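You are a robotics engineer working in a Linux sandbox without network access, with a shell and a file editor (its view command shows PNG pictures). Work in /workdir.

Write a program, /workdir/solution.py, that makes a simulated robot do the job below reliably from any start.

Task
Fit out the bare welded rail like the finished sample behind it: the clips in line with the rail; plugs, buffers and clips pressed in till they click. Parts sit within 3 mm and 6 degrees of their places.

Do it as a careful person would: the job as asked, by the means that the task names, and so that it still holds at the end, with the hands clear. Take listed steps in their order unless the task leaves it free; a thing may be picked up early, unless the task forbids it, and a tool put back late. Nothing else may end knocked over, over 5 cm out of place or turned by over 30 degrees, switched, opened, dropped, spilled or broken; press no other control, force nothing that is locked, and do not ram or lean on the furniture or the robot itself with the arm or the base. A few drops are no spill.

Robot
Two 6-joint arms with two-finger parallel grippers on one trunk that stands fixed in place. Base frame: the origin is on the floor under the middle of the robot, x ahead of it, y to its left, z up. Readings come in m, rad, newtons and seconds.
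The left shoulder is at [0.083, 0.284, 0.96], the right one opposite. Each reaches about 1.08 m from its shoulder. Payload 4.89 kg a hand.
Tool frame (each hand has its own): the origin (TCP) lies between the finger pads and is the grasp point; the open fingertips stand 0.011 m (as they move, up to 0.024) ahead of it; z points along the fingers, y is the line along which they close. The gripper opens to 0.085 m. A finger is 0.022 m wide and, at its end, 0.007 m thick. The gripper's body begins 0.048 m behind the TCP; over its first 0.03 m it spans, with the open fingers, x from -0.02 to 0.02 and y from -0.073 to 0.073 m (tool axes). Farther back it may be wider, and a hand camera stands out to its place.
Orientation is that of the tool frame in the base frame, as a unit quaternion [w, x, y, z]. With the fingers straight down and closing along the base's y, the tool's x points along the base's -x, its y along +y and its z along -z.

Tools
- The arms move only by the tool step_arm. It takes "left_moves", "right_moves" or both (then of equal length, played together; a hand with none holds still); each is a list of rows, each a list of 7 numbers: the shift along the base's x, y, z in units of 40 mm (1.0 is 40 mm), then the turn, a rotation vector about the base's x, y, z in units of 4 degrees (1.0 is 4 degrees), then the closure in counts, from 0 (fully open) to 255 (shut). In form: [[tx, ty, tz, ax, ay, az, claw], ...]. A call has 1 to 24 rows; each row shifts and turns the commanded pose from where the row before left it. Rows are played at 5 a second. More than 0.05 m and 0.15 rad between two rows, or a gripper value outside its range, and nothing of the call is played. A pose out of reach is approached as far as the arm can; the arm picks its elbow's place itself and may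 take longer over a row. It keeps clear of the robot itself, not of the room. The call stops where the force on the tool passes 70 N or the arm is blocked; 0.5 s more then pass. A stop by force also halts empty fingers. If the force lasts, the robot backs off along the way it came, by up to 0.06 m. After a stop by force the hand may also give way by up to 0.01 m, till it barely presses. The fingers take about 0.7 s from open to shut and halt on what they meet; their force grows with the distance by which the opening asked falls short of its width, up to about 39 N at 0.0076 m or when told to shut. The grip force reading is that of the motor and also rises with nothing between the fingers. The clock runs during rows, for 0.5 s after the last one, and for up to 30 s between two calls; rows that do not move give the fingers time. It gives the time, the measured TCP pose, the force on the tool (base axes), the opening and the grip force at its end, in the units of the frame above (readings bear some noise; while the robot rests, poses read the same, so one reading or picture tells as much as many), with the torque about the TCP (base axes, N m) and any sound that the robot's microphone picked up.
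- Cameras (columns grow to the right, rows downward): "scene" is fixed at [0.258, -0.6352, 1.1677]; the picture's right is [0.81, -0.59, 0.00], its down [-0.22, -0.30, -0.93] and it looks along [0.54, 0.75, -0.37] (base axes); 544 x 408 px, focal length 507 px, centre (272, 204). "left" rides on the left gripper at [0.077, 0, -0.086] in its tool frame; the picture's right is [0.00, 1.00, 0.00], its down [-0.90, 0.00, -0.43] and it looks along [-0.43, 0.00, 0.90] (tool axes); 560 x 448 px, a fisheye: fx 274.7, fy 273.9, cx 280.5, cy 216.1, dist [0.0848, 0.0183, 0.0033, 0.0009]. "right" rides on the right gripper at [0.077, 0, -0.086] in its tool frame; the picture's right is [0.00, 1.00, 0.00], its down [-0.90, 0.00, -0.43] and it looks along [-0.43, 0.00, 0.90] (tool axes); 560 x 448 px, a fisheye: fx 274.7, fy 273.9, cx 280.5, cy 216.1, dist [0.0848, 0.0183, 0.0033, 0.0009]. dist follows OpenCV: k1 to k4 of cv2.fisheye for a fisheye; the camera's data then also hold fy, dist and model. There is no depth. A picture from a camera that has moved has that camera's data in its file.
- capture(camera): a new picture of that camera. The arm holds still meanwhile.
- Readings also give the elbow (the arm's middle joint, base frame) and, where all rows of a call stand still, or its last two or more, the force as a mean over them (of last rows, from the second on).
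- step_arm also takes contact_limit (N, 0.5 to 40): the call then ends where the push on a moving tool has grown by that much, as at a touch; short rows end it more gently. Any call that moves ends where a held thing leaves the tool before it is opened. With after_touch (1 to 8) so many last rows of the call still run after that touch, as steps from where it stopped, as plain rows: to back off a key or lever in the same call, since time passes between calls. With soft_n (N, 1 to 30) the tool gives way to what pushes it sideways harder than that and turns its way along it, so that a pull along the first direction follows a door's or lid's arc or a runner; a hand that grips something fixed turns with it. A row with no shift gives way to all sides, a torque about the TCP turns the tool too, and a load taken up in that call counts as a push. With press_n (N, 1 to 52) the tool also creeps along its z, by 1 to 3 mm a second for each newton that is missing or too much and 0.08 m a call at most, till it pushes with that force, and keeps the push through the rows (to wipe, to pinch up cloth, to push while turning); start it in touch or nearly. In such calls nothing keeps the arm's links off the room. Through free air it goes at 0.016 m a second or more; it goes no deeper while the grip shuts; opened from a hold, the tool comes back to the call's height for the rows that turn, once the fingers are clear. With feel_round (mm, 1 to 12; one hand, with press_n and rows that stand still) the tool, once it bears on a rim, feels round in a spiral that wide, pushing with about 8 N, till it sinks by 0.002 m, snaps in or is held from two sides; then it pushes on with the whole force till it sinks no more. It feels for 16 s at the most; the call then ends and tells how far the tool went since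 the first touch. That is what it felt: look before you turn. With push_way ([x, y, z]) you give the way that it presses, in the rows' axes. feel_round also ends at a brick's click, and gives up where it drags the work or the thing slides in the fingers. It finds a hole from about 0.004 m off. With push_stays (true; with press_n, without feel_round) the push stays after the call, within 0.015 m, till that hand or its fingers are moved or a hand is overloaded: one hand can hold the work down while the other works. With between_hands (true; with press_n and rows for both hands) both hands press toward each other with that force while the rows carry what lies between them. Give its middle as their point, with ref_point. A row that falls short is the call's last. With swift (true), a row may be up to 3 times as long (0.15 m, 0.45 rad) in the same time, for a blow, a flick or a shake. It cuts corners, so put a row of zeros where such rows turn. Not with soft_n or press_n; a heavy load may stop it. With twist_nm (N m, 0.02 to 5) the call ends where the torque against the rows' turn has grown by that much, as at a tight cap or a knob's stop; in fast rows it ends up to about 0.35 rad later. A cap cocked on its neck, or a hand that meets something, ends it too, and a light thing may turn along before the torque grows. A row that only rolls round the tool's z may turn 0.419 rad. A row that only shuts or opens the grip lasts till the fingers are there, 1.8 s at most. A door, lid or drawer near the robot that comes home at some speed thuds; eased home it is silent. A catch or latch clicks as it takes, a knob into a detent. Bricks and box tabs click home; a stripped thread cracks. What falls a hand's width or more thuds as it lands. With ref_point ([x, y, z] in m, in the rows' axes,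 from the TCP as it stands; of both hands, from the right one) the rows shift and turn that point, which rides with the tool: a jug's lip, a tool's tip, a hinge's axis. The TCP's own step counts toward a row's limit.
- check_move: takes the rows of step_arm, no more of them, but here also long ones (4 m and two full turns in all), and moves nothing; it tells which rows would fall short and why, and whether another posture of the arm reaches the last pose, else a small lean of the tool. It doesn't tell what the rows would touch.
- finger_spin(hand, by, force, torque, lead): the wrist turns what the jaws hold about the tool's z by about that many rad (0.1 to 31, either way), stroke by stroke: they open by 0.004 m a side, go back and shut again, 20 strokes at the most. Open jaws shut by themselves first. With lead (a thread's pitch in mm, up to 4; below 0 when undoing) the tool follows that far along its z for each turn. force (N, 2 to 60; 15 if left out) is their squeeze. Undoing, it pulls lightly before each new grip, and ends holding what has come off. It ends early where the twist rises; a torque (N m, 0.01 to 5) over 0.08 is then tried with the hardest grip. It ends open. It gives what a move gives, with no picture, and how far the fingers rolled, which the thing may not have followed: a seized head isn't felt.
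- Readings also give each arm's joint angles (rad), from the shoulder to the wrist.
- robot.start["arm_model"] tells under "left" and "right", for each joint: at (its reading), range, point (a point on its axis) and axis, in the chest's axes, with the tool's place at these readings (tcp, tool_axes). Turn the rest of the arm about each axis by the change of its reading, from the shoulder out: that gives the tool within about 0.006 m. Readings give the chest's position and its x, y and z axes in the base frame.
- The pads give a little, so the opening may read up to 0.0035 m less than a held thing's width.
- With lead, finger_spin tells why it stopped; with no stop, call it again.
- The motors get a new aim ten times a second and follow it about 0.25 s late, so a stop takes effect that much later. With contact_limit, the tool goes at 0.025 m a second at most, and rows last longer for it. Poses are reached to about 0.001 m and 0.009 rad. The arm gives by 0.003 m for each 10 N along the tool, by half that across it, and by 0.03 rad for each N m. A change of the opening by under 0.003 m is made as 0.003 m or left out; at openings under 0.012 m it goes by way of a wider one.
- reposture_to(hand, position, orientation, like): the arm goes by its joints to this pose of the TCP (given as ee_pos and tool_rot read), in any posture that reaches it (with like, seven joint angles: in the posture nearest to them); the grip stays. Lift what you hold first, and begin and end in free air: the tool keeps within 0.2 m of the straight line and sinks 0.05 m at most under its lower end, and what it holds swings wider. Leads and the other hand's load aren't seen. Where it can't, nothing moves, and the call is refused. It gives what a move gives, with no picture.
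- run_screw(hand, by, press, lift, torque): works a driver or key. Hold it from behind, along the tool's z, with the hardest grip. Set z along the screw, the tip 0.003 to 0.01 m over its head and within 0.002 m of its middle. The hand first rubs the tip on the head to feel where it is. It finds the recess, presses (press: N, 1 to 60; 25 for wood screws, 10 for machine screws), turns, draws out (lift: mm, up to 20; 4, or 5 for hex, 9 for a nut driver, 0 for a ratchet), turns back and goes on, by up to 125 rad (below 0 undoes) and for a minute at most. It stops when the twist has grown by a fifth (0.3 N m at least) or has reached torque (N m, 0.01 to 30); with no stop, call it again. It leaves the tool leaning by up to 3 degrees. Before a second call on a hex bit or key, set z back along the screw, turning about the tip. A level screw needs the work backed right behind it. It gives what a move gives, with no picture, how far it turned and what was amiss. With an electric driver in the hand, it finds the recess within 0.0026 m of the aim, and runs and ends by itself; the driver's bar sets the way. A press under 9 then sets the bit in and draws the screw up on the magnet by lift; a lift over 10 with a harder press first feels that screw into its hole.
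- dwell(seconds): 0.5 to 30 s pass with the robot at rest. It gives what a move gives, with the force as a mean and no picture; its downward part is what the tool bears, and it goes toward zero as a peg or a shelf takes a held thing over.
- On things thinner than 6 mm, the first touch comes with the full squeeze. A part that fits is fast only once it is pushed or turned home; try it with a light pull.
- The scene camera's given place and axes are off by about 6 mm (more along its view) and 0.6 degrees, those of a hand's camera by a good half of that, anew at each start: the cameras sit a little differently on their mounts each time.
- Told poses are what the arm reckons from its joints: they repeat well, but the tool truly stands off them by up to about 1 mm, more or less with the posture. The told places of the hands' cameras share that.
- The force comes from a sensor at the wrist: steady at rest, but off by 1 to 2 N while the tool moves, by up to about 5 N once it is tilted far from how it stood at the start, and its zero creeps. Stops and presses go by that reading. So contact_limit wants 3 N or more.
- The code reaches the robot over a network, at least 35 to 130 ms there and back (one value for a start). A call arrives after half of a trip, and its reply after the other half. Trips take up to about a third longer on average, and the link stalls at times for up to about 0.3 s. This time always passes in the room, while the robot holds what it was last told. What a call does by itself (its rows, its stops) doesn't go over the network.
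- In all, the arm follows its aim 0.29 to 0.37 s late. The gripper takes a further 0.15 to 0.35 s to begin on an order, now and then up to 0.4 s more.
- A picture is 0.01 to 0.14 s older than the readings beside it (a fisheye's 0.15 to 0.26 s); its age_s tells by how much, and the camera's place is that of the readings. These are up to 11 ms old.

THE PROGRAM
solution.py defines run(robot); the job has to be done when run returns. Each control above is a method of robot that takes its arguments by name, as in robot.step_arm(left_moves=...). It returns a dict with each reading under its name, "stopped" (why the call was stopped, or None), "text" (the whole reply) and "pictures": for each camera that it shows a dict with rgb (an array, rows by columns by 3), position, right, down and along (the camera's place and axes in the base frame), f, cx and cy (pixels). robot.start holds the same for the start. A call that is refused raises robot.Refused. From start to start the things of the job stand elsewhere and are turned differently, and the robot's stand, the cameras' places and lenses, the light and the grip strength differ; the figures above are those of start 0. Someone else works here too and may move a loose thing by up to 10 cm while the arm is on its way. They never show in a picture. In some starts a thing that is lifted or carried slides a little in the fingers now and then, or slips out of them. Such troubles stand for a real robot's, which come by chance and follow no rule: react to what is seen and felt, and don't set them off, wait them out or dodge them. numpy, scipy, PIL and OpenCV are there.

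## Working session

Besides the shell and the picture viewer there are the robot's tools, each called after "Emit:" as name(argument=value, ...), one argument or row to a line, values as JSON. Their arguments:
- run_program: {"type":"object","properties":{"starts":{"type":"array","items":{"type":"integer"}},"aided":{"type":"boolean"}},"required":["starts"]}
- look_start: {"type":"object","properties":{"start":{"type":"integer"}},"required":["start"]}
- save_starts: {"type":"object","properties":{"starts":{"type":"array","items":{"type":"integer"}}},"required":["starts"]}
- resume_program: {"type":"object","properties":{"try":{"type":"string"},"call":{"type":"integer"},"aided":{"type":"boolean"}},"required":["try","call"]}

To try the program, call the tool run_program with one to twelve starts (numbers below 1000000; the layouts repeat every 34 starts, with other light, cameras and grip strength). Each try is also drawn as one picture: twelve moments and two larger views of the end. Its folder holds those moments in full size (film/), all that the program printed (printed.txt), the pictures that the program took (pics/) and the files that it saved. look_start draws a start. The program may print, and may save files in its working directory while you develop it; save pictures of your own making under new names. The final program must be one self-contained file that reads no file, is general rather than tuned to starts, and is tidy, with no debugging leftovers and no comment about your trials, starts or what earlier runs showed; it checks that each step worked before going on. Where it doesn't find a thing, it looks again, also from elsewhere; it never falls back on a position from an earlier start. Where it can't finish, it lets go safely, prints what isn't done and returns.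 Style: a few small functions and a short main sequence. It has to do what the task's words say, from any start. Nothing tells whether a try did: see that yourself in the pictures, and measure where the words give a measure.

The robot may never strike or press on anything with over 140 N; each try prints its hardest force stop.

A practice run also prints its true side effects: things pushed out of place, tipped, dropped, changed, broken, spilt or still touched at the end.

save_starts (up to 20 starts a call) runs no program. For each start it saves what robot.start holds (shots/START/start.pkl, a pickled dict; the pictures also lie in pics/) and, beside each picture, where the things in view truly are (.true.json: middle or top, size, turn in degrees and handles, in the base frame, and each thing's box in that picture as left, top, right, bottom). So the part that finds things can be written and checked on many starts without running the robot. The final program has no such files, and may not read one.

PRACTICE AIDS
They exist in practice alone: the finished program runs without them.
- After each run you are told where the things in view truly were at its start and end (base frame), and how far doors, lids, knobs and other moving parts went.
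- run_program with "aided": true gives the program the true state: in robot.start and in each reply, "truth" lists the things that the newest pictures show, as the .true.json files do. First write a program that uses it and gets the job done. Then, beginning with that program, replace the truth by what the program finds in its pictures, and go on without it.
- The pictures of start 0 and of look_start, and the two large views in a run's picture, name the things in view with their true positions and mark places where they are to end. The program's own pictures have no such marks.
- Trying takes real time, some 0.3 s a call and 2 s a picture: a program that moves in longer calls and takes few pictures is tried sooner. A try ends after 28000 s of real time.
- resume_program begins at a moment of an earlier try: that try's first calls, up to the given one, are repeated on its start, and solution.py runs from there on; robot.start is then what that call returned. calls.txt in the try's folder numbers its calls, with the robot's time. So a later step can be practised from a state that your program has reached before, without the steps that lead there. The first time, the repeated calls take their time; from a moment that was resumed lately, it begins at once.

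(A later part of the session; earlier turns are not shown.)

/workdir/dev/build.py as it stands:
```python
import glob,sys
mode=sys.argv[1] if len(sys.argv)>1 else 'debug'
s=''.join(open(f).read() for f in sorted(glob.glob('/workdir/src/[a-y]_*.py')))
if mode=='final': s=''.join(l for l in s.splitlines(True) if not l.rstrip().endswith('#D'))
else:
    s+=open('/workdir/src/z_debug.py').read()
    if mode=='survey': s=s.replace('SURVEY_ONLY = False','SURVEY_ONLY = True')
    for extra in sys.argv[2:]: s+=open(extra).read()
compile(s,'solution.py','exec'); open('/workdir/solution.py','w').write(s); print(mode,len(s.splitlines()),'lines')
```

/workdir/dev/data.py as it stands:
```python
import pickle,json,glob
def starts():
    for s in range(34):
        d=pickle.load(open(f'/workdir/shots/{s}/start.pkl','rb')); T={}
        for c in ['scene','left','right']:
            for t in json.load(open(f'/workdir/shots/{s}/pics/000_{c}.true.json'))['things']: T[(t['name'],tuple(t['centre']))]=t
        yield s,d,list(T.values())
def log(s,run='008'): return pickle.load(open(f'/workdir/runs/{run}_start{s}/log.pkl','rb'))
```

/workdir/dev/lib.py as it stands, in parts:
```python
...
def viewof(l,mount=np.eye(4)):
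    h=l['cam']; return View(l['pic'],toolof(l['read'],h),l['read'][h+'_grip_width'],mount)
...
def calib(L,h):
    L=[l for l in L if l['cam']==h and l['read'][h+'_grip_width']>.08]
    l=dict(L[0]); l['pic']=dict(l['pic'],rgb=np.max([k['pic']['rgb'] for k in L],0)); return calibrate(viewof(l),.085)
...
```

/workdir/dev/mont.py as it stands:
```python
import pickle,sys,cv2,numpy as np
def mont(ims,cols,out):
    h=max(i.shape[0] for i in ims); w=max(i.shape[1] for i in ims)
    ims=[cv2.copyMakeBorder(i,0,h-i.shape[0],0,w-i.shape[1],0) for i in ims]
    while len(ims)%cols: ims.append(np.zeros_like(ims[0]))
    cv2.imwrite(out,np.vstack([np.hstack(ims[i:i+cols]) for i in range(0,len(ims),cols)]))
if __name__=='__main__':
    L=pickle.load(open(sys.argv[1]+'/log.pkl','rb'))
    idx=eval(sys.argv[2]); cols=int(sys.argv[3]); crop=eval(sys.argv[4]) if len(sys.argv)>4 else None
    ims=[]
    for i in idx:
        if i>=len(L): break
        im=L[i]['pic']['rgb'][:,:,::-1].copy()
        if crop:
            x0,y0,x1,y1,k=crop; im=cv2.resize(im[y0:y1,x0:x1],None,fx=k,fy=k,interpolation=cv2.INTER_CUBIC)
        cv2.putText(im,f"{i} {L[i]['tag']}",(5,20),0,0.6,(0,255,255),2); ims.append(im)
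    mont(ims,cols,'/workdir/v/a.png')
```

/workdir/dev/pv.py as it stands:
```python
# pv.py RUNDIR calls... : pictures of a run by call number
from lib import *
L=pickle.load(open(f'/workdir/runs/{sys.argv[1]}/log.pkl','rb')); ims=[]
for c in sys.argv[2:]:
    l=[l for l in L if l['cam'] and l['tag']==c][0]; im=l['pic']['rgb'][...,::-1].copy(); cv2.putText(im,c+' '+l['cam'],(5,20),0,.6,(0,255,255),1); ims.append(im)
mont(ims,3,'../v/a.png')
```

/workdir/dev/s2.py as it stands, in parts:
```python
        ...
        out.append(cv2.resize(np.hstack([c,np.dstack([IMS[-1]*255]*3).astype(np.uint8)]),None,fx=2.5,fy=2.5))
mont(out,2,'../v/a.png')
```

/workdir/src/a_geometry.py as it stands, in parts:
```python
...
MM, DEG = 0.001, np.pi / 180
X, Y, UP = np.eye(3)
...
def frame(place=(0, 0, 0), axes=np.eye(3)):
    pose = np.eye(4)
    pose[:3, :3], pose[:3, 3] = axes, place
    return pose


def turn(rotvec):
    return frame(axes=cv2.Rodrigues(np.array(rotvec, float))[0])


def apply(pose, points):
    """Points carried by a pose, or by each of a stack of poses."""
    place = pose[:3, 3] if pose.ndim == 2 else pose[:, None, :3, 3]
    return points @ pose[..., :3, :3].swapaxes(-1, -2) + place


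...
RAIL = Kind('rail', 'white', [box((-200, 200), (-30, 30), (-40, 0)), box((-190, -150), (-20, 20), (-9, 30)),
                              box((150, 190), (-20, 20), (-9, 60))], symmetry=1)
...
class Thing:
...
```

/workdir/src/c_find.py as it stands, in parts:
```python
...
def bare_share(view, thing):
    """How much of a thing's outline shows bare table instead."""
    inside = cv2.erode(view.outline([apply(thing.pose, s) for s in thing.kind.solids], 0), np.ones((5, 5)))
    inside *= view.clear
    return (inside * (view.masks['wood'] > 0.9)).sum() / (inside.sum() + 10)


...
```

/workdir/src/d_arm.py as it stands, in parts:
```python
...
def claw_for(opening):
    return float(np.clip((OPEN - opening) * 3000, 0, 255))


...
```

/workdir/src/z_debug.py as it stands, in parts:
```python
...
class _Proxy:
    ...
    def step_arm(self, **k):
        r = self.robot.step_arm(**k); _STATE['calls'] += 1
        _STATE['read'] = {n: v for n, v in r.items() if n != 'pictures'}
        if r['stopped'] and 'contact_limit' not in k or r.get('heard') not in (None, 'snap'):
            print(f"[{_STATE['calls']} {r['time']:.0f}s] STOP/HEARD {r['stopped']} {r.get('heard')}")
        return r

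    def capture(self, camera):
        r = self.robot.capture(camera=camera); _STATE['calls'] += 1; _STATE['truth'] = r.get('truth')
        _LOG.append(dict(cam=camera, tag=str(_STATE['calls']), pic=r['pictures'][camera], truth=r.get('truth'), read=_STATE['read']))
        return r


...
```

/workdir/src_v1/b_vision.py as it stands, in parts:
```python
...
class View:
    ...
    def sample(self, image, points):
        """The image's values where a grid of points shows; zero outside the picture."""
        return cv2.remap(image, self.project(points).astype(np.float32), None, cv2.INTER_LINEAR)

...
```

```bash
cd /workdir/dev; python3 - <<'E'
import pickle
L=pickle.load(open('/workdir/runs/013_start37/log.pkl','rb'))
print([ (l['tag'],l['cam'][0]) for l in L if l['cam']])
for l in L:
    if l['cam'] and l['tag']!='start' and int(l['tag'])>=340:
        print(l['tag'],[(t['name'][-6:],t['centre'],t['tilt']) for t in l['truth'] if t['name'] in('collar bush',)])
E
python3 pv.py 013_start37 344 362 59 81 179 203
```

```text
[('start', 'l'), ('start', 'r'), ('4', 'l'), ('6', 'l'), ('10', 'r'), ('12', 'r'), ('14', 'r'), ('16', 'r'), ('25', 'r'), ('48', 'l'), ('62', 'r'), ('66', 'r'), ('70', 'l'), ('83', 'l'), ('87', 'r'), ('96', 'r'), ('115', 'l'), ('125', 'l'), ('137', 'l'), ('140', 'r'), ('143', 'l'), ('145', 'l'), ('148', 'r'), ('151', 'r'), ('169', 'l'), ('179', 'l'), ('190', 'l'), ('192', 'l'), ('194', 'l'), ('203', 'l'), ('214', 'l'), ('216', 'l'), ('220', 'l'), ('227', 'l'), ('232', 'r'), ('235', 'l'), ('251', 'r'), ('260', 'r'), ('270', 'r'), ('272', 'r'), ('274', 'r'), ('283', 'r'), ('296', 'l'), ('313', 'l'), ('322', 'l'), ('335', 'r'), ('344', 'r'), ('362', 'l'), ('367', 'r'), ('371', 'l'), ('374', 'r'), ('376', 'r'), ('379', 'l'), ('382', 'r'), ('385', 'l'), ('389',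 'l'), ('394', 'r')]
344 [('r bush', [0.993, 0.042, 0.767], 0), ('r bush', [0.97, -0.129, 0.858], 1)]
362 [('r bush', [0.993, 0.039, 0.767], 0), ('r bush', [0.977, -0.111, 0.791], 83)]
367 [('r bush', [0.993, 0.039, 0.767], 0), ('r bush', [0.977, -0.111, 0.791], 83)]
371 [('r bush', [0.993, 0.039, 0.767], 0), ('r bush', [0.977, -0.111, 0.791], 83)]
374 [('r bush', [0.993, 0.039, 0.767], 0), ('r bush', [0.977, -0.111, 0.791], 83)]
376 [('r bush', [0.993, 0.039, 0.767], 0), ('r bush', [0.977, -0.111, 0.791], 83)]
379 [('r bush', [0.993, 0.039, 0.767], 0), ('r bush', [0.977, -0.111, 0.791], 83)]
382 [('r bush', [0.993, 0.039, 0.767], 0), ('r bush', [0.977, -0.111, 0.791], 83)]
385 [('r bush', [0.993, 0.039, 0.767], 0), ('r bush', [0.977, -0.111, 0.791], 83)]
389 [('r bush', [0.993, 0.039, 0.767], 0), ('r bush', [0.977, -0.111, 0.791], 83)]
394 [('r bush', [0.993, 0.039, 0.767], 0), ('r bush', [0.977, -0.111, 0.791], 83)]Traceback (most recent call last):
  File "/workdir/dev/pv.py", line 5, in <module>
    l=[l for l in L if l['cam'] and l['tag']==c][0]; im=l['pic']['rgb'][...,::-1].copy(); cv2.putText(im,c+' '+l['cam'],(5,20),0,.6,(0,255,255),1); ims.append(im)
      ~~~~~~~~~~~~~~~~~~~~~~~~~~~~~~~~~~~~~~~~~~^^^
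IndexError: list index out of range
```

```bash
cd /workdir/dev; python3 pv.py 013_start37 344 362 62 83 179 203
```

```text
(no output)
```

View /workdir/v/a.png

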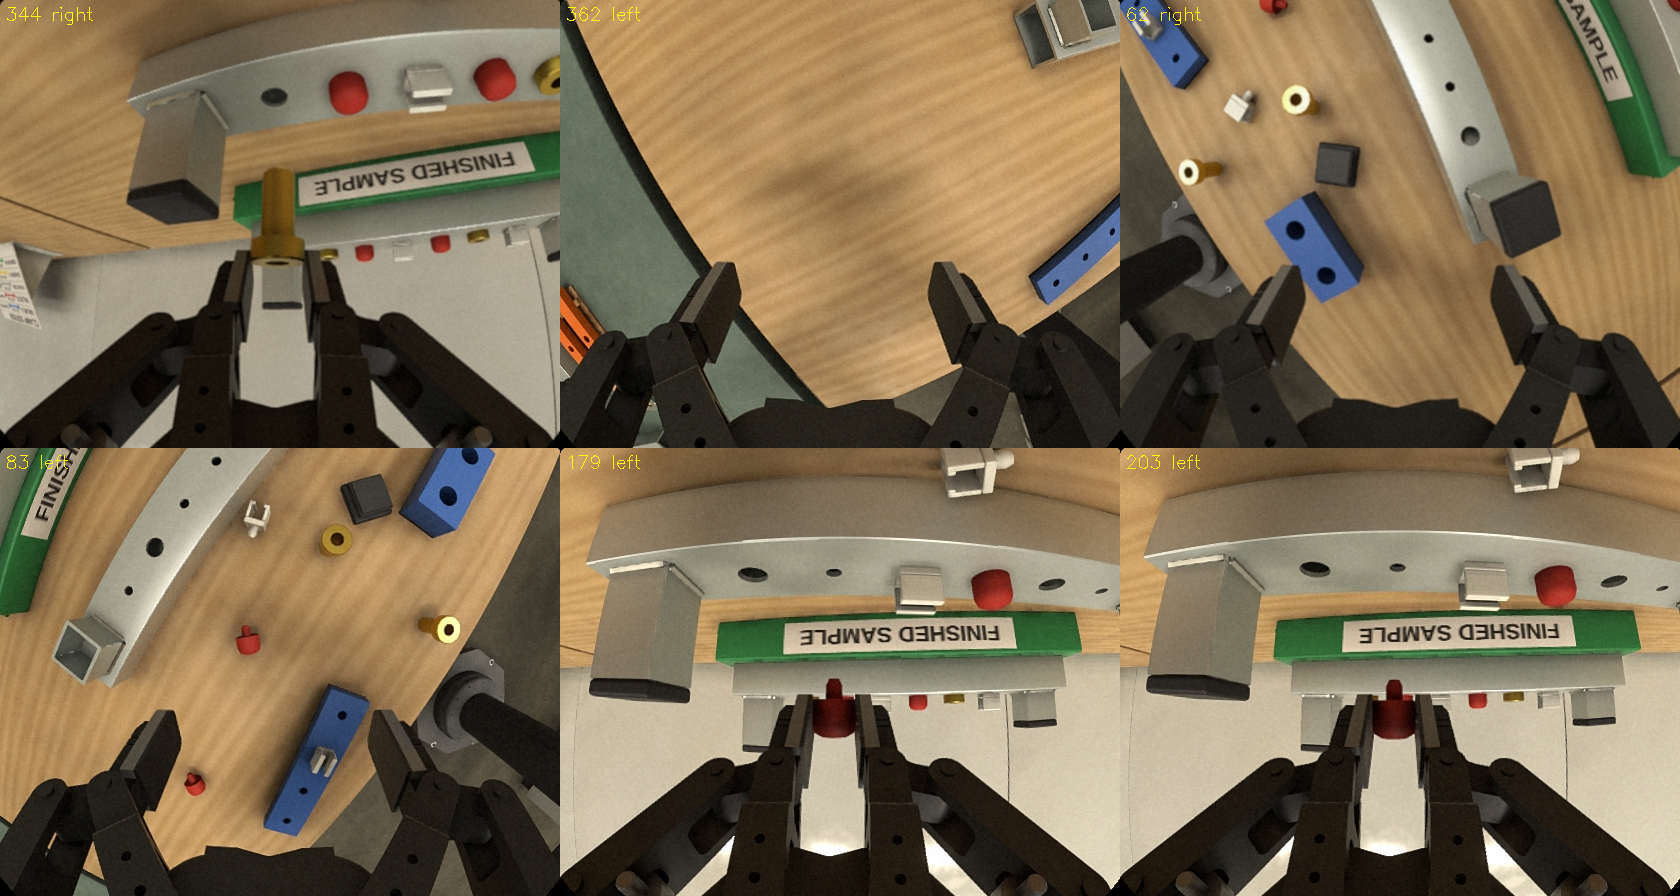

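```bash
cd /workdir; cat > /tmp/r1.py <<'E'


def run(robot):
    def show(tag):
        for cam in ('right',):
            r = robot.capture(camera=cam)
            print(tag, [(t['name'][-6:], t['centre'], t['yaw'], t['tilt']) for t in r['truth'] if t['name'] in ('collar bush', 'welded rail')])
    s = robot.start
    print(s['right_ee_pos'], s['right_grip_width'], s['right_force'])
    show('above')
    for i in range(13):
        r = robot.step_arm(right_moves=[[0, 0, -2.9 / 40, 0, 0, 0, 255]], contact_limit=8)
        print(i, r['right_ee_pos'], r['right_force'], r['right_grip_width'], r['stopped'])
        if i in (1, 3, 6, 12): show(i)
    robot.step_arm(right_moves=[[0, 0, 0, 0, 0, 0, claw_for(0.0346)]])
    show('open')
    robot.step_arm(right_moves=[[0, 0, 0, 0, 0, 0, claw_for(0.0346)]] * 2)
    r = robot.step_arm(right_moves=[[0, 0, 1 / 3, 0, 0, 0, claw_for(0.0346)]] * 3)
    show('up')
E
python3 dev/build.py debug /tmp/r1.py
```

```text
debug 1334 lines
```

Emit:
resume_program(
  try="013_start37",
  call=348,
  aided=true,
)

```text
start 37: the program ran to its end; ended at 798 s after 23 calls; force stops 0; side effects: none; picture: runs/014_start37/film.png
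truly, at the start (base frame, m): welded rail middle [0.985, -0.022, 0.79], turned -97.0 degrees; collar bush middle [0.738, -0.024, 0.763], turned -43.0 degrees; collar bush middle [0.863, -0.033, 0.763], turned 21.0 degrees; tube plug middle [0.864, -0.216, 0.751], turned 63.0 degrees; rubber buffer middle [0.863, 0.257, 0.751], turned 137.0 degrees; cable clip middle [0.761, 0.147, 0.763], turned -81.0 degrees; tube plug middle [0.735, -0.352, 0.751], turned -174.0 degrees; rubber buffer middle [0.886, 0.079, 0.751], turned 130.0 degrees; cable clip middle [0.806, 0.01, 0.749], turned -67.0 degrees; clip block middle [0.757, 0.172, 0.749], turned -81.0 degrees; bush block middle [0.8, -0.15, 0.761], turned -90.0 degrees
truly, at the end (base frame, m): welded rail middle [0.985, -0.023, 0.79], turned -97.0 degrees; collar bush middle [0.993, 0.042, 0.767], turned -65.0 degrees; collar bush middle [0.971, -0.132, 0.767], turned -13.0 degrees; tube plug middle [0.964, -0.191, 0.838], turned 84.0 degrees; rubber buffer middle [0.988, -0.001, 0.784], turned 135.0 degrees; cable clip middle [0.982, -0.045, 0.785], turned -97.0 degrees; tube plug middle [0.856, -0.094, 0.751], turned -129.0 degrees; rubber buffer middle [0.977, -0.088, 0.784], turned -23.0 degrees; cable clip middle [0.932, -0.02, 0.751], turned 103.0 degrees; bush block middle [0.8, -0.15, 0.761], turned -90.0 degrees; clip block middle [0.757, 0.172, 0.749], turned -81.0 degrees
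[0.9622, -0.1294, 0.8471] 0.0248 [-1.1, -1.5, 0.5]
above [('d rail', [0.985, -0.023, 0.79], -97.0, 0), ('r bush', [0.993, 0.042, 0.767], -65.0, 0), ('r bush', [0.972, -0.132, 0.807], -15.0, 1)]
0 [0.9627, -0.1291, 0.8449] [-1.2, -1.2, 0.3] 0.0248 None
1 [0.9625, -0.1295, 0.8416] [-0.8, -1.1, 0.5] 0.0248 None
1 [('d rail', [0.985, -0.023, 0.79], -97.0, 0), ('r bush', [0.993, 0.042, 0.767], -65.0, 0), ('r bush', [0.972, -0.132, 0.801], -15.0, 0)]
2 [0.9626, -0.1292, 0.8382] [-1.2, -0.6, 0.5] 0.0248 None
3 [0.9625, -0.1296, 0.836] [-1.2, -1.2, 0.3] 0.0248 None
3 [('d rail', [0.985, -0.023, 0.79], -97.0, 0), ('r bush', [0.993, 0.042, 0.767], -65.0, 0), ('r bush', [0.972, -0.132, 0.796], -15.0, 0)]
4 [0.9628, -0.1292, 0.8327] [-1.5, -1.1, 0.2] 0.0248 None
5 [0.9626, -0.1293, 0.8303] [-0.6, -0.7, 0.1] 0.0248 None
6 [0.9628, -0.1293, 0.8271] [-1.3, -1.1, 0.3] 0.0248 None
6 [('d rail', [0.985, -0.023, 0.79], -97.0, 0), ('r bush', [0.993, 0.042, 0.767], -65.0, 0), ('r bush', [0.972, -0.132, 0.787], -15.0, 0)]
7 [0.9627, -0.1293, 0.8239] [-1.2, -1.4, 0.4] 0.0248 None
8 [0.9628, -0.1292, 0.8216] [-1.6, -1.2, 0.1] 0.0248 None
9 [0.9628, -0.1292, 0.8183] [-0.9, -0.8, 0.6] 0.0248 None
10 [0.9628, -0.1291, 0.815] [-1.1, -0.7, 0.7] 0.0248 None
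11 [0.962, -0.1293, 0.8131] [-1.2, 0.0, 1.3] 0.0248 None
12 [0.9625, -0.1293, 0.81] [-0.9, -0.6, 0.7] 0.0248 None
12 [('d rail', [0.985, -0.023, 0.79], -97.0, 0), ('r bush', [0.993, 0.042, 0.767], -65.0, 0), ('r bush', [0.971, -0.132, 0.77], -15.0, 0)]
open [('d rail', [0.985, -0.023, 0.79], -97.0, 0), ('r bush', [0.993, 0.042, 0.767], -65.0, 0), ('r bush', [0.971, -0.132, 0.767], -13.0, 0)]
up [('d rail', [0.985, -0.023, 0.79], -97.0, 0), ('r bush', [0.993, 0.042, 0.767], -65.0, 0), ('r bush', [0.971, -0.132, 0.767], -13.0, 0)]
```

```bash
cd /workdir; cat > /tmp/r1.py <<'E'


def run(robot):
    def show(tag):
        for cam in ('right',):
            r = robot.capture(camera=cam)
            print(tag, [(t['name'][-6:], t['centre'], t['yaw'], t['tilt']) for t in r['truth'] if t['name'] in ('collar bush', 'welded rail')])
    s = robot.start
    print(s['right_ee_pos'], s['right_grip_width'], s['right_force'], s['stopped'])
    show('touch')
    for i in range(3):
        r = robot.step_arm(right_moves=[[0, 0, 1 / 3, 0, 0, 0, 255]])
        print(i, r['right_ee_pos'], r['right_force'], r['right_grip_width'], r['stopped'])
        show(i)
E
python3 dev/build.py debug /tmp/r1.py
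```

```text
debug 1329 lines
```

Emit:
resume_program(
  try="013_start37",
  call=357,
  aided=true,
)

```text
start 37: the program ran to its end; ended at 799 s after 7 calls; force stops 0; side effects: none; picture: runs/015_start37/film.png
truly, at the start (base frame, m): welded rail middle [0.985, -0.022, 0.79], turned -97.0 degrees; collar bush middle [0.738, -0.024, 0.763], turned -43.0 degrees; collar bush middle [0.863, -0.033, 0.763], turned 21.0 degrees; tube plug middle [0.864, -0.216, 0.751], turned 63.0 degrees; rubber buffer middle [0.863, 0.257, 0.751], turned 137.0 degrees; cable clip middle [0.761, 0.147, 0.763], turned -81.0 degrees; tube plug middle [0.735, -0.352, 0.751], turned -174.0 degrees; rubber buffer middle [0.886, 0.079, 0.751], turned 130.0 degrees; cable clip middle [0.806, 0.01, 0.749], turned -67.0 degrees; clip block middle [0.757, 0.172, 0.749], turned -81.0 degrees; bush block middle [0.8, -0.15, 0.761], turned -90.0 degrees
truly, at the end (base frame, m): welded rail middle [0.985, -0.023, 0.79], turned -97.0 degrees; collar bush middle [0.993, 0.043, 0.767], turned -65.0 degrees; collar bush middle [0.972, -0.132, 0.767], turned -36.0 degrees; tube plug middle [0.964, -0.191, 0.838], turned 83.0 degrees; rubber buffer middle [0.987, -0.001, 0.784], turned 135.0 degrees; cable clip middle [0.982, -0.044, 0.785], turned -97.0 degrees; tube plug middle [0.856, -0.094, 0.751], turned -129.0 degrees; rubber buffer middle [0.977, -0.088, 0.784], turned -23.0 degrees; cable clip middle [0.932, -0.02, 0.751], turned 103.0 degrees; bush block middle [0.8, -0.15, 0.761], turned -90.0 degrees; clip block middle [0.757, 0.172, 0.749], turned -81.0 degrees
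[0.9634, -0.1302, 0.8199] 0.0 [-0.7, -0.7, 0.7] None
touch [('d rail', [0.985, -0.023, 0.79], -97.0, 0), ('r bush', [0.993, 0.043, 0.767], -65.0, 0), ('r bush', [0.972, -0.132, 0.767], -36.0, 0)]
0 [0.9641, -0.13, 0.833] [-1.0, -1.0, 0.1] 0.0 None
0 [('d rail', [0.985, -0.023, 0.79], -97.0, 0), ('r bush', [0.993, 0.043, 0.767], -65.0, 0), ('r bush', [0.972, -0.132, 0.767], -36.0, 0)]
1 [0.9638, -0.1292, 0.846] [-1.1, -1.0, 0.4] 0.0 None
1 [('d rail', [0.985, -0.023, 0.79], -97.0, 0), ('r bush', [0.993, 0.043, 0.767], -65.0, 0), ('r bush', [0.972, -0.132, 0.767], -36.0, 0)]
2 [0.9636, -0.1299, 0.8591] [-1.1, -1.0, 0.4] 0.0 None
2 [('d rail', [0.985, -0.023, 0.79], -97.0, 0), ('r bush', [0.993, 0.043, 0.767], -65.0, 0), ('r bush', [0.972, -0.132, 0.767], -36.0, 0)]
```

```bash
cd /workdir; head -5 runs/015_start37/calls.txt; tail -12 runs/015_start37/calls.txt; ls runs/015_start37/film; cat > /tmp/r1.py <<'E'


def run(robot):
    def show(tag):
        for cam in ('right', 'scene'):
            r = robot.capture(camera=cam)
            print(tag, [(t['name'][-6:], t['centre'], t['yaw'], t['tilt']) for t in r['truth'] if t['name'] in ('collar bush', 'welded rail')])
    s = robot.start
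    print(s['time'], s['right_ee_pos'], s['right_grip_width'], s['right_force'], s['stopped'], s.get('text', '')[:600])
    show('now')
E
python3 dev/build.py debug /tmp/r1.py
```

```text
1 1.5 s step_arm
2 4.6 s step_arm
3 6.9 s step_arm
4 7.0 s capture
5 9.1 s step_arm
353 790.4 s step_arm
354 791.4 s step_arm
355 792.5 s step_arm
356 793.6 s step_arm
357 796.0 s step_arm
358 796.0 s capture
359 797.0 s step_arm
360 797.0 s capture
361 797.9 s step_arm
362 797.9 s capture
363 798.8 s step_arm
364 798.8 s capture
00_782s.png
01_782s.png
02_782s.png
03_782s.png
04_782s.png
05_782s.png
06_799s.png
07_799s.png
08_799s.png
09_799s.png
10_799s.png
11_799s.png
debug 1325 lines
```

Emit:
resume_program(
  try="013_start37",
  call=359,
  aided=true,
)

```text
start 37: the program ran to its end; ended at 805 s after 2 calls; force stops 0; side effects: none; picture: runs/016_start37/film.png
truly, at the start (base frame, m): welded rail middle [0.985, -0.022, 0.79], turned -97.0 degrees; collar bush middle [0.738, -0.024, 0.763], turned -43.0 degrees; collar bush middle [0.863, -0.033, 0.763], turned 21.0 degrees; tube plug middle [0.864, -0.216, 0.751], turned 63.0 degrees; rubber buffer middle [0.863, 0.257, 0.751], turned 137.0 degrees; cable clip middle [0.761, 0.147, 0.763], turned -81.0 degrees; tube plug middle [0.735, -0.352, 0.751], turned -174.0 degrees; rubber buffer middle [0.886, 0.079, 0.751], turned 130.0 degrees; cable clip middle [0.806, 0.01, 0.749], turned -67.0 degrees; clip block middle [0.757, 0.172, 0.749], turned -81.0 degrees; bush block middle [0.8, -0.15, 0.761], turned -90.0 degrees
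truly, at the end (base frame, m): welded rail middle [0.985, -0.023, 0.79], turned -97.0 degrees; collar bush middle [0.993, 0.043, 0.767], turned -65.0 degrees; collar bush middle [0.972, -0.132, 0.767], turned -36.0 degrees; tube plug middle [0.964, -0.191, 0.838], turned 83.0 degrees; rubber buffer middle [0.987, -0.001, 0.784], turned 135.0 degrees; cable clip middle [0.982, -0.044, 0.785], turned -97.0 degrees; tube plug middle [0.856, -0.094, 0.751], turned -129.0 degrees; rubber buffer middle [0.977, -0.088, 0.784], turned -23.0 degrees; cable clip middle [0.932, -0.02, 0.751], turned 103.0 degrees
805.3 [0.5002, -0.4998, 1.0547] 0.0 [0.6, -0.2, 0.1] None time: 805.3
left_ee_pos: [0.5001, 0.4994, 1.0497]
left_tool_rot: [0.002, 0.0, 1.0, 0.001]
left_force: [-0.1, 0.4, 1.2]
left_mean force: [-0.16, 0.35, 1.3]
left_ft_torque: [-0.1, 0.0, -0.03]
left_grip_width: 0.0353
left_grip_force: 0.1
left_joint angles: [-0.482, -0.131, 0.0, 1.934, 1.806, 1.573, -0.482]
left_elbow: [0.0138, 0.3879, 1.3811]
right_ee_pos: [0.5002, -0.4998, 1.0547]
right_tool_rot: [0.001, 0.0, 1.0, 0.0]
right_force: [0.6, -0.2, 0.1]
right_mean force: [-0.12, 0.04, 0.1]
right_ft_torque: [0.03, 0.08, 0.01]
right_grip_width: 0.0
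right_grip_force: 45.9
right_joint angles: [-0.483, -0
now [('d rail', [0.985, -0.023, 0.79], -97.0, 0), ('r bush', [0.993, 0.043, 0.767], -65.0, 0), ('r bush', [0.972, -0.132, 0.767], -36.0, 0)]
now [('d rail', [0.985, -0.023, 0.79], -97.0, 0), ('r bush', [0.993, 0.043, 0.767], -65.0, 0), ('r bush', [0.972, -0.132, 0.767], -36.0, 0)]
```

View /workdir/runs/013_start37/film/10_812s.png

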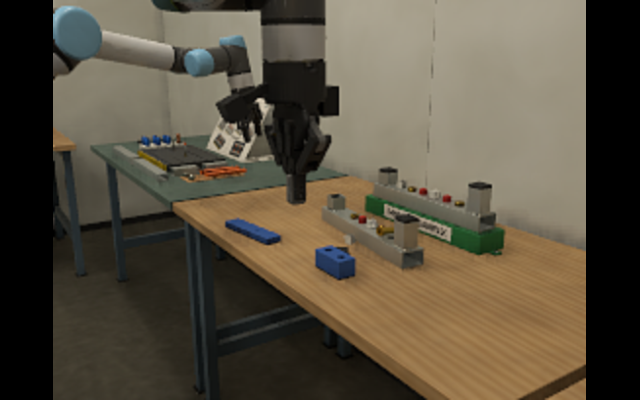

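```bash
cd /workdir; python3 - <<'E'
a=[l.split() for l in open('runs/013_start37/calls.txt')]; b=[l.split() for l in open('runs/016_start37/calls.txt')]
d0=0
for x,y in zip(a,b):
    d=float(x[1])-float(y[1])
    if abs(d-d0)>0.15: print(x,y,round(d,1)); d0=d
E
```

```text
['357', '797.1', 's', 'step_arm'] ['357', '796.0', 's', 'step_arm'] 1.1
['360', '811.9', 's', 'step_arm'] ['360', '805.3', 's', 'capture'] 6.6
['361', '813.8', 's', 'step_arm'] ['361', '805.4', 's', 'capture'] 8.4
```

```bash
cd /workdir; for s in 37 41 43 45 48 51; do echo $s; grep -o "HELD err.*" runs/013_start$s/printed.txt | sed 's/HELD err//' | tr '\n' '|'; echo; grep -c peck runs/013_start$s/printed.txt; grep -h "Trouble\|STOP" runs/013_start$s/printed.txt | cut -c1-100; done; cd dev; python3 - <<'E'
import pickle
for s in (51,48,41,43):
    L=pickle.load(open(f'/workdir/runs/013_start{s}/log.pkl','rb'))
    print(s,[ l['tag'] for l in L if l['cam']][-24:])
E
```

```text
37
 [ 1.1 -1.   0.3] y84 t1| [ 0.1 -1.2  0.1] y-97 t1| [ 0.1 -0.2 -2.2] y132 t0| [-0.2 -0.3 -2.2] y172 t0| [-0.1  0.2 -1.8] y144 t0| [-0.3  0.3 -2.7] y140 t1| [ 0.8 -0.9 -0.1] y-43 t1| [ 0.2 -0.6 -1.8] y-27 t0| [-2.   2.2 -0.1] y-65 t1| [-0.2 -1.5 -0.3] y-14 t1|
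6
[56 112s] STOP/HEARD stopped in row 15 (left hand): the held thing left the tool; the commanded pose
Trouble: the left arm did not arrive: stopped in row 15 (left hand): the held thing left the tool; t
[78 171s] STOP/HEARD stopped in row 14 (left hand): the held thing left the tool; the commanded pose
Trouble: the left arm did not arrive: stopped in row 14 (left hand): the held thing left the tool; t
Trouble: the rail has moved
Trouble: the rail has moved
Trouble: the rail has moved
[229 523s] STOP/HEARD stopped in row 22 (left hand): the held thing left the tool; the commanded pos
Trouble: the rail has moved
41
 [-0.1  0.1 -0.6] y13 t0| [-1.1  0.1 -0.4] y-77 t0| [-0.1  0.3 -0.8] y104 t1| [ 0.4  0.7 -1. ] y104 t0| [ 0.2 -0.5 -1.6] y-156 t1| [-0.1 -0.7 -1.2] y177 t0| [-0.7 -0.  -1.5] y167 t0| [-0.1 -0.1 -1.1] y167 t0| [ 0.2  0.3 -0.7] y167 t0| [-0.8  0.4 -1. ] y153 t1| [-1.1 -0.   0.1] y118 t1| [-0.9 -0.5  0.1] y-33 t0|
8
Trouble: the rail has moved
Trouble: the rail has moved
Trouble: the rail has moved
Trouble: the rail has moved
43
 [ 0.1 -0.4 -0.4] y89 t1| [-0.5  0.4 -1.2] y89 t0| [-1.3 -0.1  0.2] y-92 t1| [-0.5  0.4 -0.4] y89 t1| [ 0.1 -0.6 -0.8] y-147 t0| [ 0.1  0.9 -0.8] y120 t1| [-1.3 -1.8 -0.3] y-148 t0| [-1.1 -1.2  0.1] y33 t0|
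8
[257 482s] STOP/HEARD stopped in row 2 (right hand): the held thing left the tool; the commanded pos
Trouble: the bush has slipped out of the fingers
45
 [ 0.3 -0.4  0.1] y89 t1| [ 0.1  0.2 -0.2] y90 t0| [-0.3 -0.4 -0.1] y-91 t0| [ 0.5  0.2 -0.7] y90 t0| [0.  0.1 0.3] y-60 t1| [0.2 0.1 0.2] y-166 t0| [ 1.2 -0.6  0.1] y-57 t1| [-0.6  1.3  0.1] y-19 t1|
10
[181 322s] STOP/HEARD stopped in row 4 (left hand): the held thing left the tool; the commanded pose
Trouble: the left arm did not arrive: stopped in row 4 (left hand): the held thing left the tool; th
48
 [-0.   0.3 -0.4] y175 t0| [ 0.7 -0.5 -0.7] y85 t1| [-1.5  0.3 -0.4] y-95 t1| [-0.4 -0.4 -1.6] y85 t0| [-0.5 -0.5 -0.3] y103 t1| [-0.5  0.7 -0. ] y83 t1| [-1.6  0.5  0.2] y-177 t1|
7
Trouble: no way to take the buffer
51
 [ 0.2  0.1 -0.2] y157 t0| [-0.9  0.9 -0.1] y68 t0| [-2.8  0.7 -0.7] y-112 t0| [-2.9  1.2 -0.1] y-113 t0| [-1.4  0.1 -1.8] y149 t1| [-1.4  0.8 -0.5] y127 t0| [-3.4  1.2 -0.6] y151 t1| [-3.   1.6 -0.4] y-165 t1|
13
Trouble: no way to take the bush
51 ['230', '236', '255', '271', '280', '298', '300', '303', '306', '308', '311', '314', '317', '322', '324', '329', '333', '336', '338', '341', '344', '347', '351', '356']
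48 ['175', '199', '204', '208', '211', '220', '232', '241', '253', '256', '259', '261', '264', '267', '269', '274', '278', '281', '283', '286', '289', '291', '295', '300']
41 ['188', '207', '214', '225', '228', '231', '241', '253', '256', '259', '269', '280', '282', '284', '294', '306', '308', '311', '321', '343', '349', '360', '369', '382']
43 ['12', '15', '17', '26', '44', '59', '68', '85', '94', '112', '119', '141', '156', '163', '184', '198', '208', '230', '239', '250', '262', '265', '274', '285']
```

```bash
cd /workdir/dev; cat > pv.py <<'E'
# pv.py RUNDIR:call ... : pictures of runs by call number
from lib import *
ims=[]
for a in sys.argv[1:]:
    r,cs=a.split(':'); L=pickle.load(open(f'/workdir/runs/{r}/log.pkl','rb'))
    for c in cs.split(','):
        l=min((l for l in L if l['cam'] and l['tag']!='start'),key=lambda l:abs(int(l['tag'])-int(c))); im=l['pic']['rgb'][...,::-1].copy(); cv2.putText(im,r[4:]+' '+l['tag']+' '+l['cam'],(5,20),0,.6,(0,255,255),1); ims.append(im)
mont(ims,3,'../v/a.png')
E
python3 pv.py 013_start51:298,317 013_start41:382 013_start43:285 013_start48:199 013_start45:230
```

```text
(no output)
```

View /workdir/v/a.png

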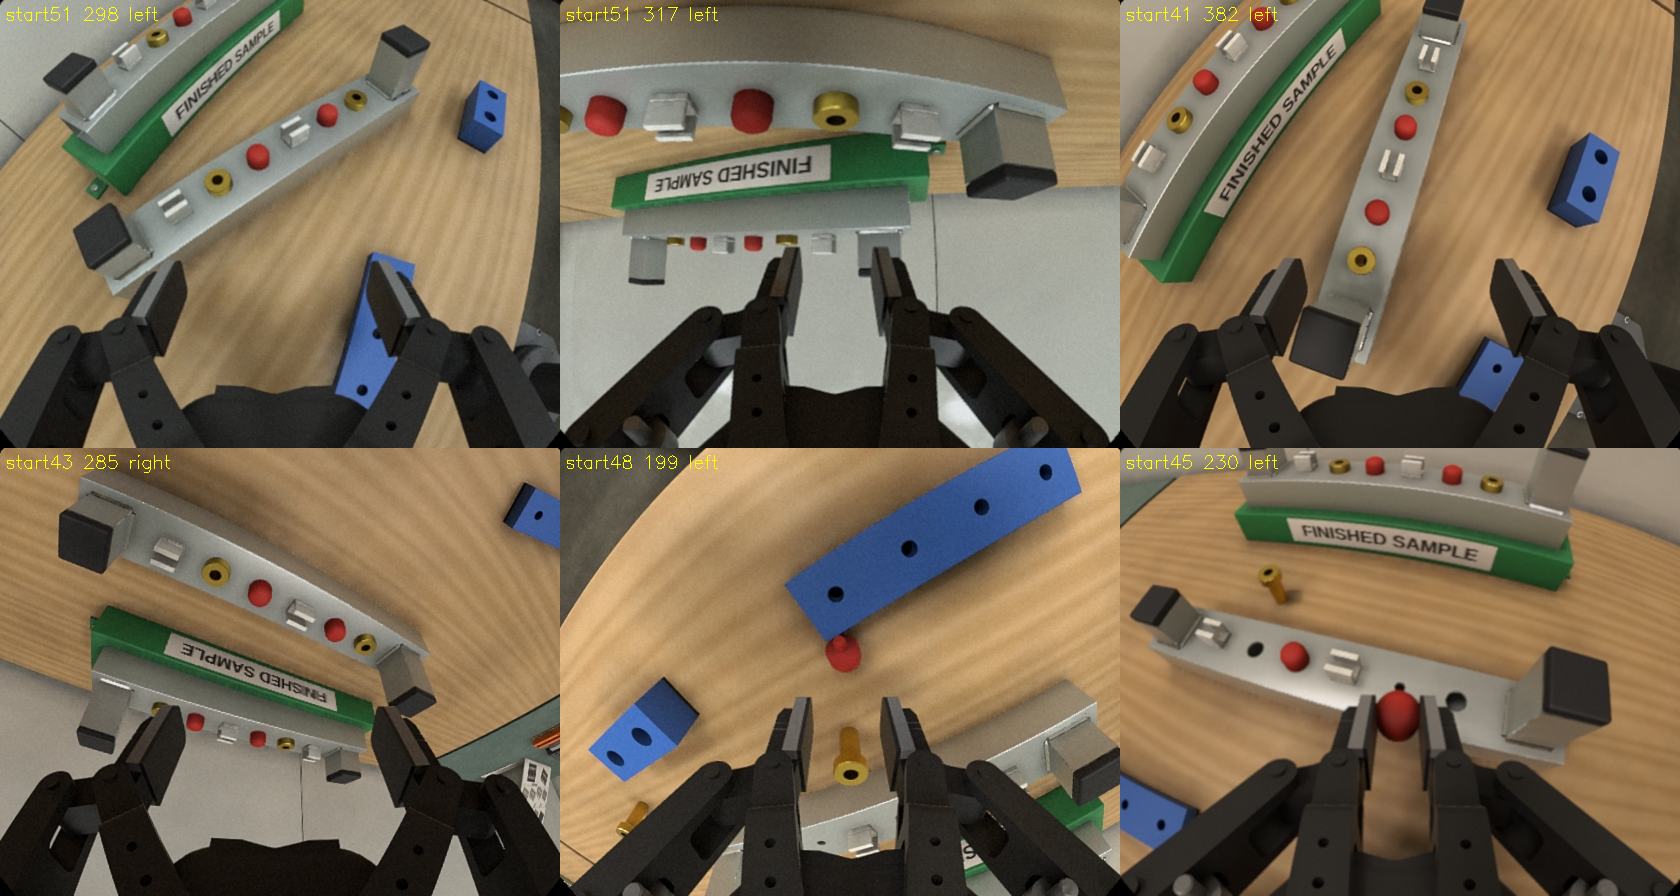

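```bash
cd /workdir/dev; python3 - <<'E'
import pickle,glob,collections
C=collections.Counter()
for f in sorted(glob.glob('/workdir/runs/0*/log.pkl')):
    if int(f.split('/')[3][:3])<9: continue
    try: L=pickle.load(open(f,'rb'))
    except Exception as e: continue
    S=set()
    for l in L:
        for t in l.get('truth') or []:
            if t['name'] in('tube plug','collar bush','rubber buffer','cable clip') and t['centre'][2]<0.775: S.add((t['name'],t['tilt'],t['centre'][2]))
    C.update(S)
for k in sorted(C): print(k,C[k])
L=pickle.load(open('/workdir/runs/013_start37/log.pkl','rb'))
print([t for t in [l for l in L if l['tag']=='83'][0]['truth'] if t['name'] in ('tube plug','cable clip')])
E
cat t7.py; ls ../v | head -100 | tr '\n' ' '
```

```text
('cable clip', 0, 0.763) 42
('cable clip', 90, 0.749) 32
('cable clip', 90, 0.751) 1
('collar bush', 0, 0.763) 46
('collar bush', 0, 0.767) 12
('rubber buffer', 90, 0.751) 46
('rubber buffer', 121, 0.754) 2
('tube plug', 0, 0.751) 46
('tube plug', 180, 0.751) 1
[{'name': 'tube plug', 'centre': [0.963, -0.191, 0.838], 'size': [0.04, 0.04, 0.023], 'yaw': 83.0, 'tilt': 0, 'foot_top_z': [0.826, 0.849]}, {'name': 'cable clip', 'centre': [0.761, 0.147, 0.763], 'size': [0.022, 0.018, 0.03], 'yaw': -81.0, 'tilt': 0, 'foot_top_z': [0.748, 0.778]}, {'name': 'tube plug', 'centre': [0.856, -0.094, 0.751], 'size': [0.04, 0.04, 0.023], 'yaw': -129.0, 'tilt': 180, 'foot_top_z': [0.74, 0.763]}, {'name': 'cable clip', 'centre': [0.932, -0.02, 0.751], 'size': [0.022, 0.018, 0.03], 'yaw': 103.0, 'tilt': 90, 'foot_top_z': [0.74, 0.762]}]
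# offline planning on surveyed layouts
from s1 import *
KINDS={k.name:k for k in (*PARTS,*BLOCKS,RAIL,STAND)}
def world(s):
    b=Bench(); b.things=[Thing(KINDS[n],p) for n,p in pickle.load(open(f'../v/b{s}.pkl','rb')) if p[0,3]<1.33]
    b.views=[viewof(l) for l in slog(s) if l['cam'] and l['tag']!='start'][:4]
    b.seats=[Seat(PLUG,m) for m in MOUTHS]+[Seat(k,HOLES[i]*X,i) for i,k in enumerate([CLIP,BUSH,BUFFER,CLIP,BUFFER,BUSH])]
    rd={h+k:v for h,y in(('left',.5),('right',-.5)) for k,v in(('_ee_pos',[.5,y,1.05]),('_tool_rot',[0,0,1,0]))}
    return b,[Arm(None,h,rd) for h in('left','right')]
def lean(p): return np.degrees(np.arcsin(-p[2,0]))
def one(s):
    b,arms=world(s); out=[]; t=time.time()
    for _ in range(20):
        todo=[s for s in b.seats if not s.filled]; move=None
        for kind in PARTS:
            seats=[s for s in todo if s.kind is kind]
            ms=[(plan(b,arms,p,seats),p) for p in b.all(kind) if seats]
            move,part=min((m for m in ms if m[0]),key=lambda m:m[0].cost,default=(None,None))
            if move: break
        if not move: break
        end=move.goal@np.linalg.inv(move.hold)
        e=[move.arm.raised(p,.82) for p in (move.pick,end)]; path=np.array([move.arm.tool_at(j)[:3,3] for j in np.linspace(*e,30)])
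        dev=min(move.pick[0,3],end[0,3])-path[:,0].min()
        if move.seat:
            move.seat.filled=True; b.things.remove(part)
            if move.short>.0005: press_pose(arms,kind,b.seat_pose(move.seat),Terrain(b.known(but=move.seat)))
        else: part.pose=move.goal
        out.append(f"{kind.name[:3]}{move.arm.name[0].upper()}{'' if move.seat else '*' if move.exact else '~'}{lean(move.pick):.0f}/{move.cost:.1f}"+(f"<{dev*1000:.0f}>" if dev>.02 else ''))
    return f"{s} {time.time()-t:.0f}s "+' '.join(out)+(' LEFT '+str([(s.kind.name,s.hole,len(b.all(s.kind))) for s in todo]) if todo else '')
if __name__=='__main__':
    cv2.setNumThreads(1); S=[int(x) for x in sys.argv[1:]] or range(34)
    with Pool(2) as p:
        for r in p.imap(one,S): print(r,flush=True)
a.png b0.pkl b1.pkl b10.pkl b11.pkl b12.pkl b13.pkl b14.pkl b15.pkl b16.pkl b17.pkl b18.pkl b19.pkl b2.pkl b20.pkl b21.pkl b22.pkl b23.pkl b24.pkl b25.pkl b26.pkl b27.pkl b28.pkl b29.pkl b3.pkl b30.pkl b31.pkl b32.pkl b33.pkl b4.pkl b5.pkl b6.pkl b7.pkl b8.pkl b9.pkl obs.pkl pa.pkl s0.png s1.png s10.png s11.png s12.png s13.png s14.png s15.png s16.png s17.png s18.png s19.png s2.png s20.png s21.png s22.png s23.png s24.png s25.png s26.png s27.png s28.png s29.png s3.png s30.png s31.png s32.png s33.png s4.png s5.png s6.png s7.png s8.png s9.png scenes0.png scenes1.png scenes2.png scenes3.png 
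```

```bash
cd /workdir/dev; export OMP_NUM_THREADS=1 OPENBLAS_NUM_THREADS=1; cat > u1.py <<'E'
from lib import *
from multiprocessing import Pool
def railof(T):
    k=[t for t in T if t['name']=='welded rail']
    return k and Thing(RAIL,frame([*k[0]['centre'][:2],.78])@turn(k[0]['yaw']*DEG*UP))
def one(f):
    L=[l for l in pickle.load(open(f,'rb')) if l['cam'] and l['tag']!='start']; M={h:calib([l for l in L if int(l['tag'])<13],h) for h in('left','right')}
    out=[]
    for l in L:
        r=railof(l['truth'])
        if not r: continue
        v=viewof(l,M[l['cam']]); whole=v.sample(v.clear,apply(r.pose,RAIL.points)[None]).mean()
        out.append((round(float(bare_share(v,r)),2),l['tag'],round(float(whole),2)))
    return f.split('/')[3],sorted(out)[::-1][:8]
with Pool(2) as p:
    for r in p.imap(one,sorted(glob.glob('/workdir/runs/01[23]*/log.pkl'))): print(r)
E
time python3 u1.py
```

```text
('012_start0', [(0.27, '196', 0.87), (0.05, '18', 0.17), (0.03, '97', 0.42), (0.02, '138', 0.13), (0.02, '103', 0.5), (0.01, '53', 0.5), (0.01, '224', 0.42), (0.01, '188', 0.38)])
('012_start12', [(0.01, '83', 0.92), (0.01, '29', 0.54), (0.01, '200', 0.58), (0.01, '180', 0.5), (0.01, '125', 0.5), (0.0, '99', 0.0), (0.0, '74', 0.87), (0.0, '6', 0.92)])
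('012_start19', [(0.35, '186', 0.58), (0.01, '27', 0.54), (0.01, '132', 0.29), (0.0, '96', 0.54), (0.0, '87', 0.29), (0.0, '72', 0.88), (0.0, '66', 0.46), (0.0, '6', 0.96)])
('012_start23', [(0.02, '173', 0.54), (0.01, '196', 0.04), (0.01, '18', 0.21), (0.01, '142', 0.75), (0.0, '97', 0.83), (0.0, '78', 0.83), (0.0, '72', 0.5), (0.0, '6', 0.92)])
('012_start5', [(0.04, '190', 0.04), (0.01, '69', 0.5), (0.01, '60', 0.5), (0.01, '260', 0.38), (0.01, '251', 0.04), (0.01, '114', 0.54), (0.0, '97', 0.96), (0.0, '88', 0.25)])
('012_start8', [(0.43, '164', 0.54), (0.03, '43', 0.42), (0.01, '105', 0.5), (0.0, '95', 0.92), (0.0, '78', 0.88), (0.0, '72', 0.32), (0.0, '6', 0.96), (0.0, '52', 0.52)])
('013_start37', [(0.49, '283', 0.79), (0.38, '227', 0.54), (0.37, '203', 0.54), (0.29, '179', 0.54), (0.18, '260', 0.54), (0.05, '115', 0.29), (0.04, '251', 0.33), (0.03, '70', 0.25)])
('013_start41', [(0.22, '294', 0.79), (0.19, '214', 0.88), (0.18, '269', 0.83), (0.18, '241', 0.83), (0.03, '132', 0.21), (0.01, '382', 0.79), (0.01, '369', 0.5), (0.01, '280', 0.5)])
('013_start43', [(0.03, '156', 0.03), (0.01, '94', 0.71), (0.01, '85', 0.33), (0.01, '44', 0.79), (0.01, '285', 0.92), (0.01, '274', 0.5), (0.01, '163', 0.54), (0.01, '119', 0.5)])
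('013_start45', [(0.15, '198', 0.67), (0.11, '18', 0.29), (0.02, '58', 0.38), (0.01, '290', 0.83), (0.01, '278', 0.42), (0.01, '260', 0.92), (0.01, '220', 0.38), (0.01, '133', 0.5)])
('013_start48', [(0.22, '300', 0.17), (0.09, '274', 0.42), (0.05, '289', 0.5), (0.02, '286', 0.0), (0.02, '269', 0.42), (0.02, '264', 0.0), (0.01, '84', 0.71), (0.01, '43', 0.25)])
('013_start51', [(0.16, '356', 0.25), (0.12, '329', 0.29), (0.07, '300', 0.46), (0.04, '333', 0.5), (0.03, '351', 0.58), (0.03, '324', 0.03), (0.02, '92', 0.67), (0.02, '67', 0.46)])
real	0m34.792s
user	0m54.169s
sys	0m3.610s
```

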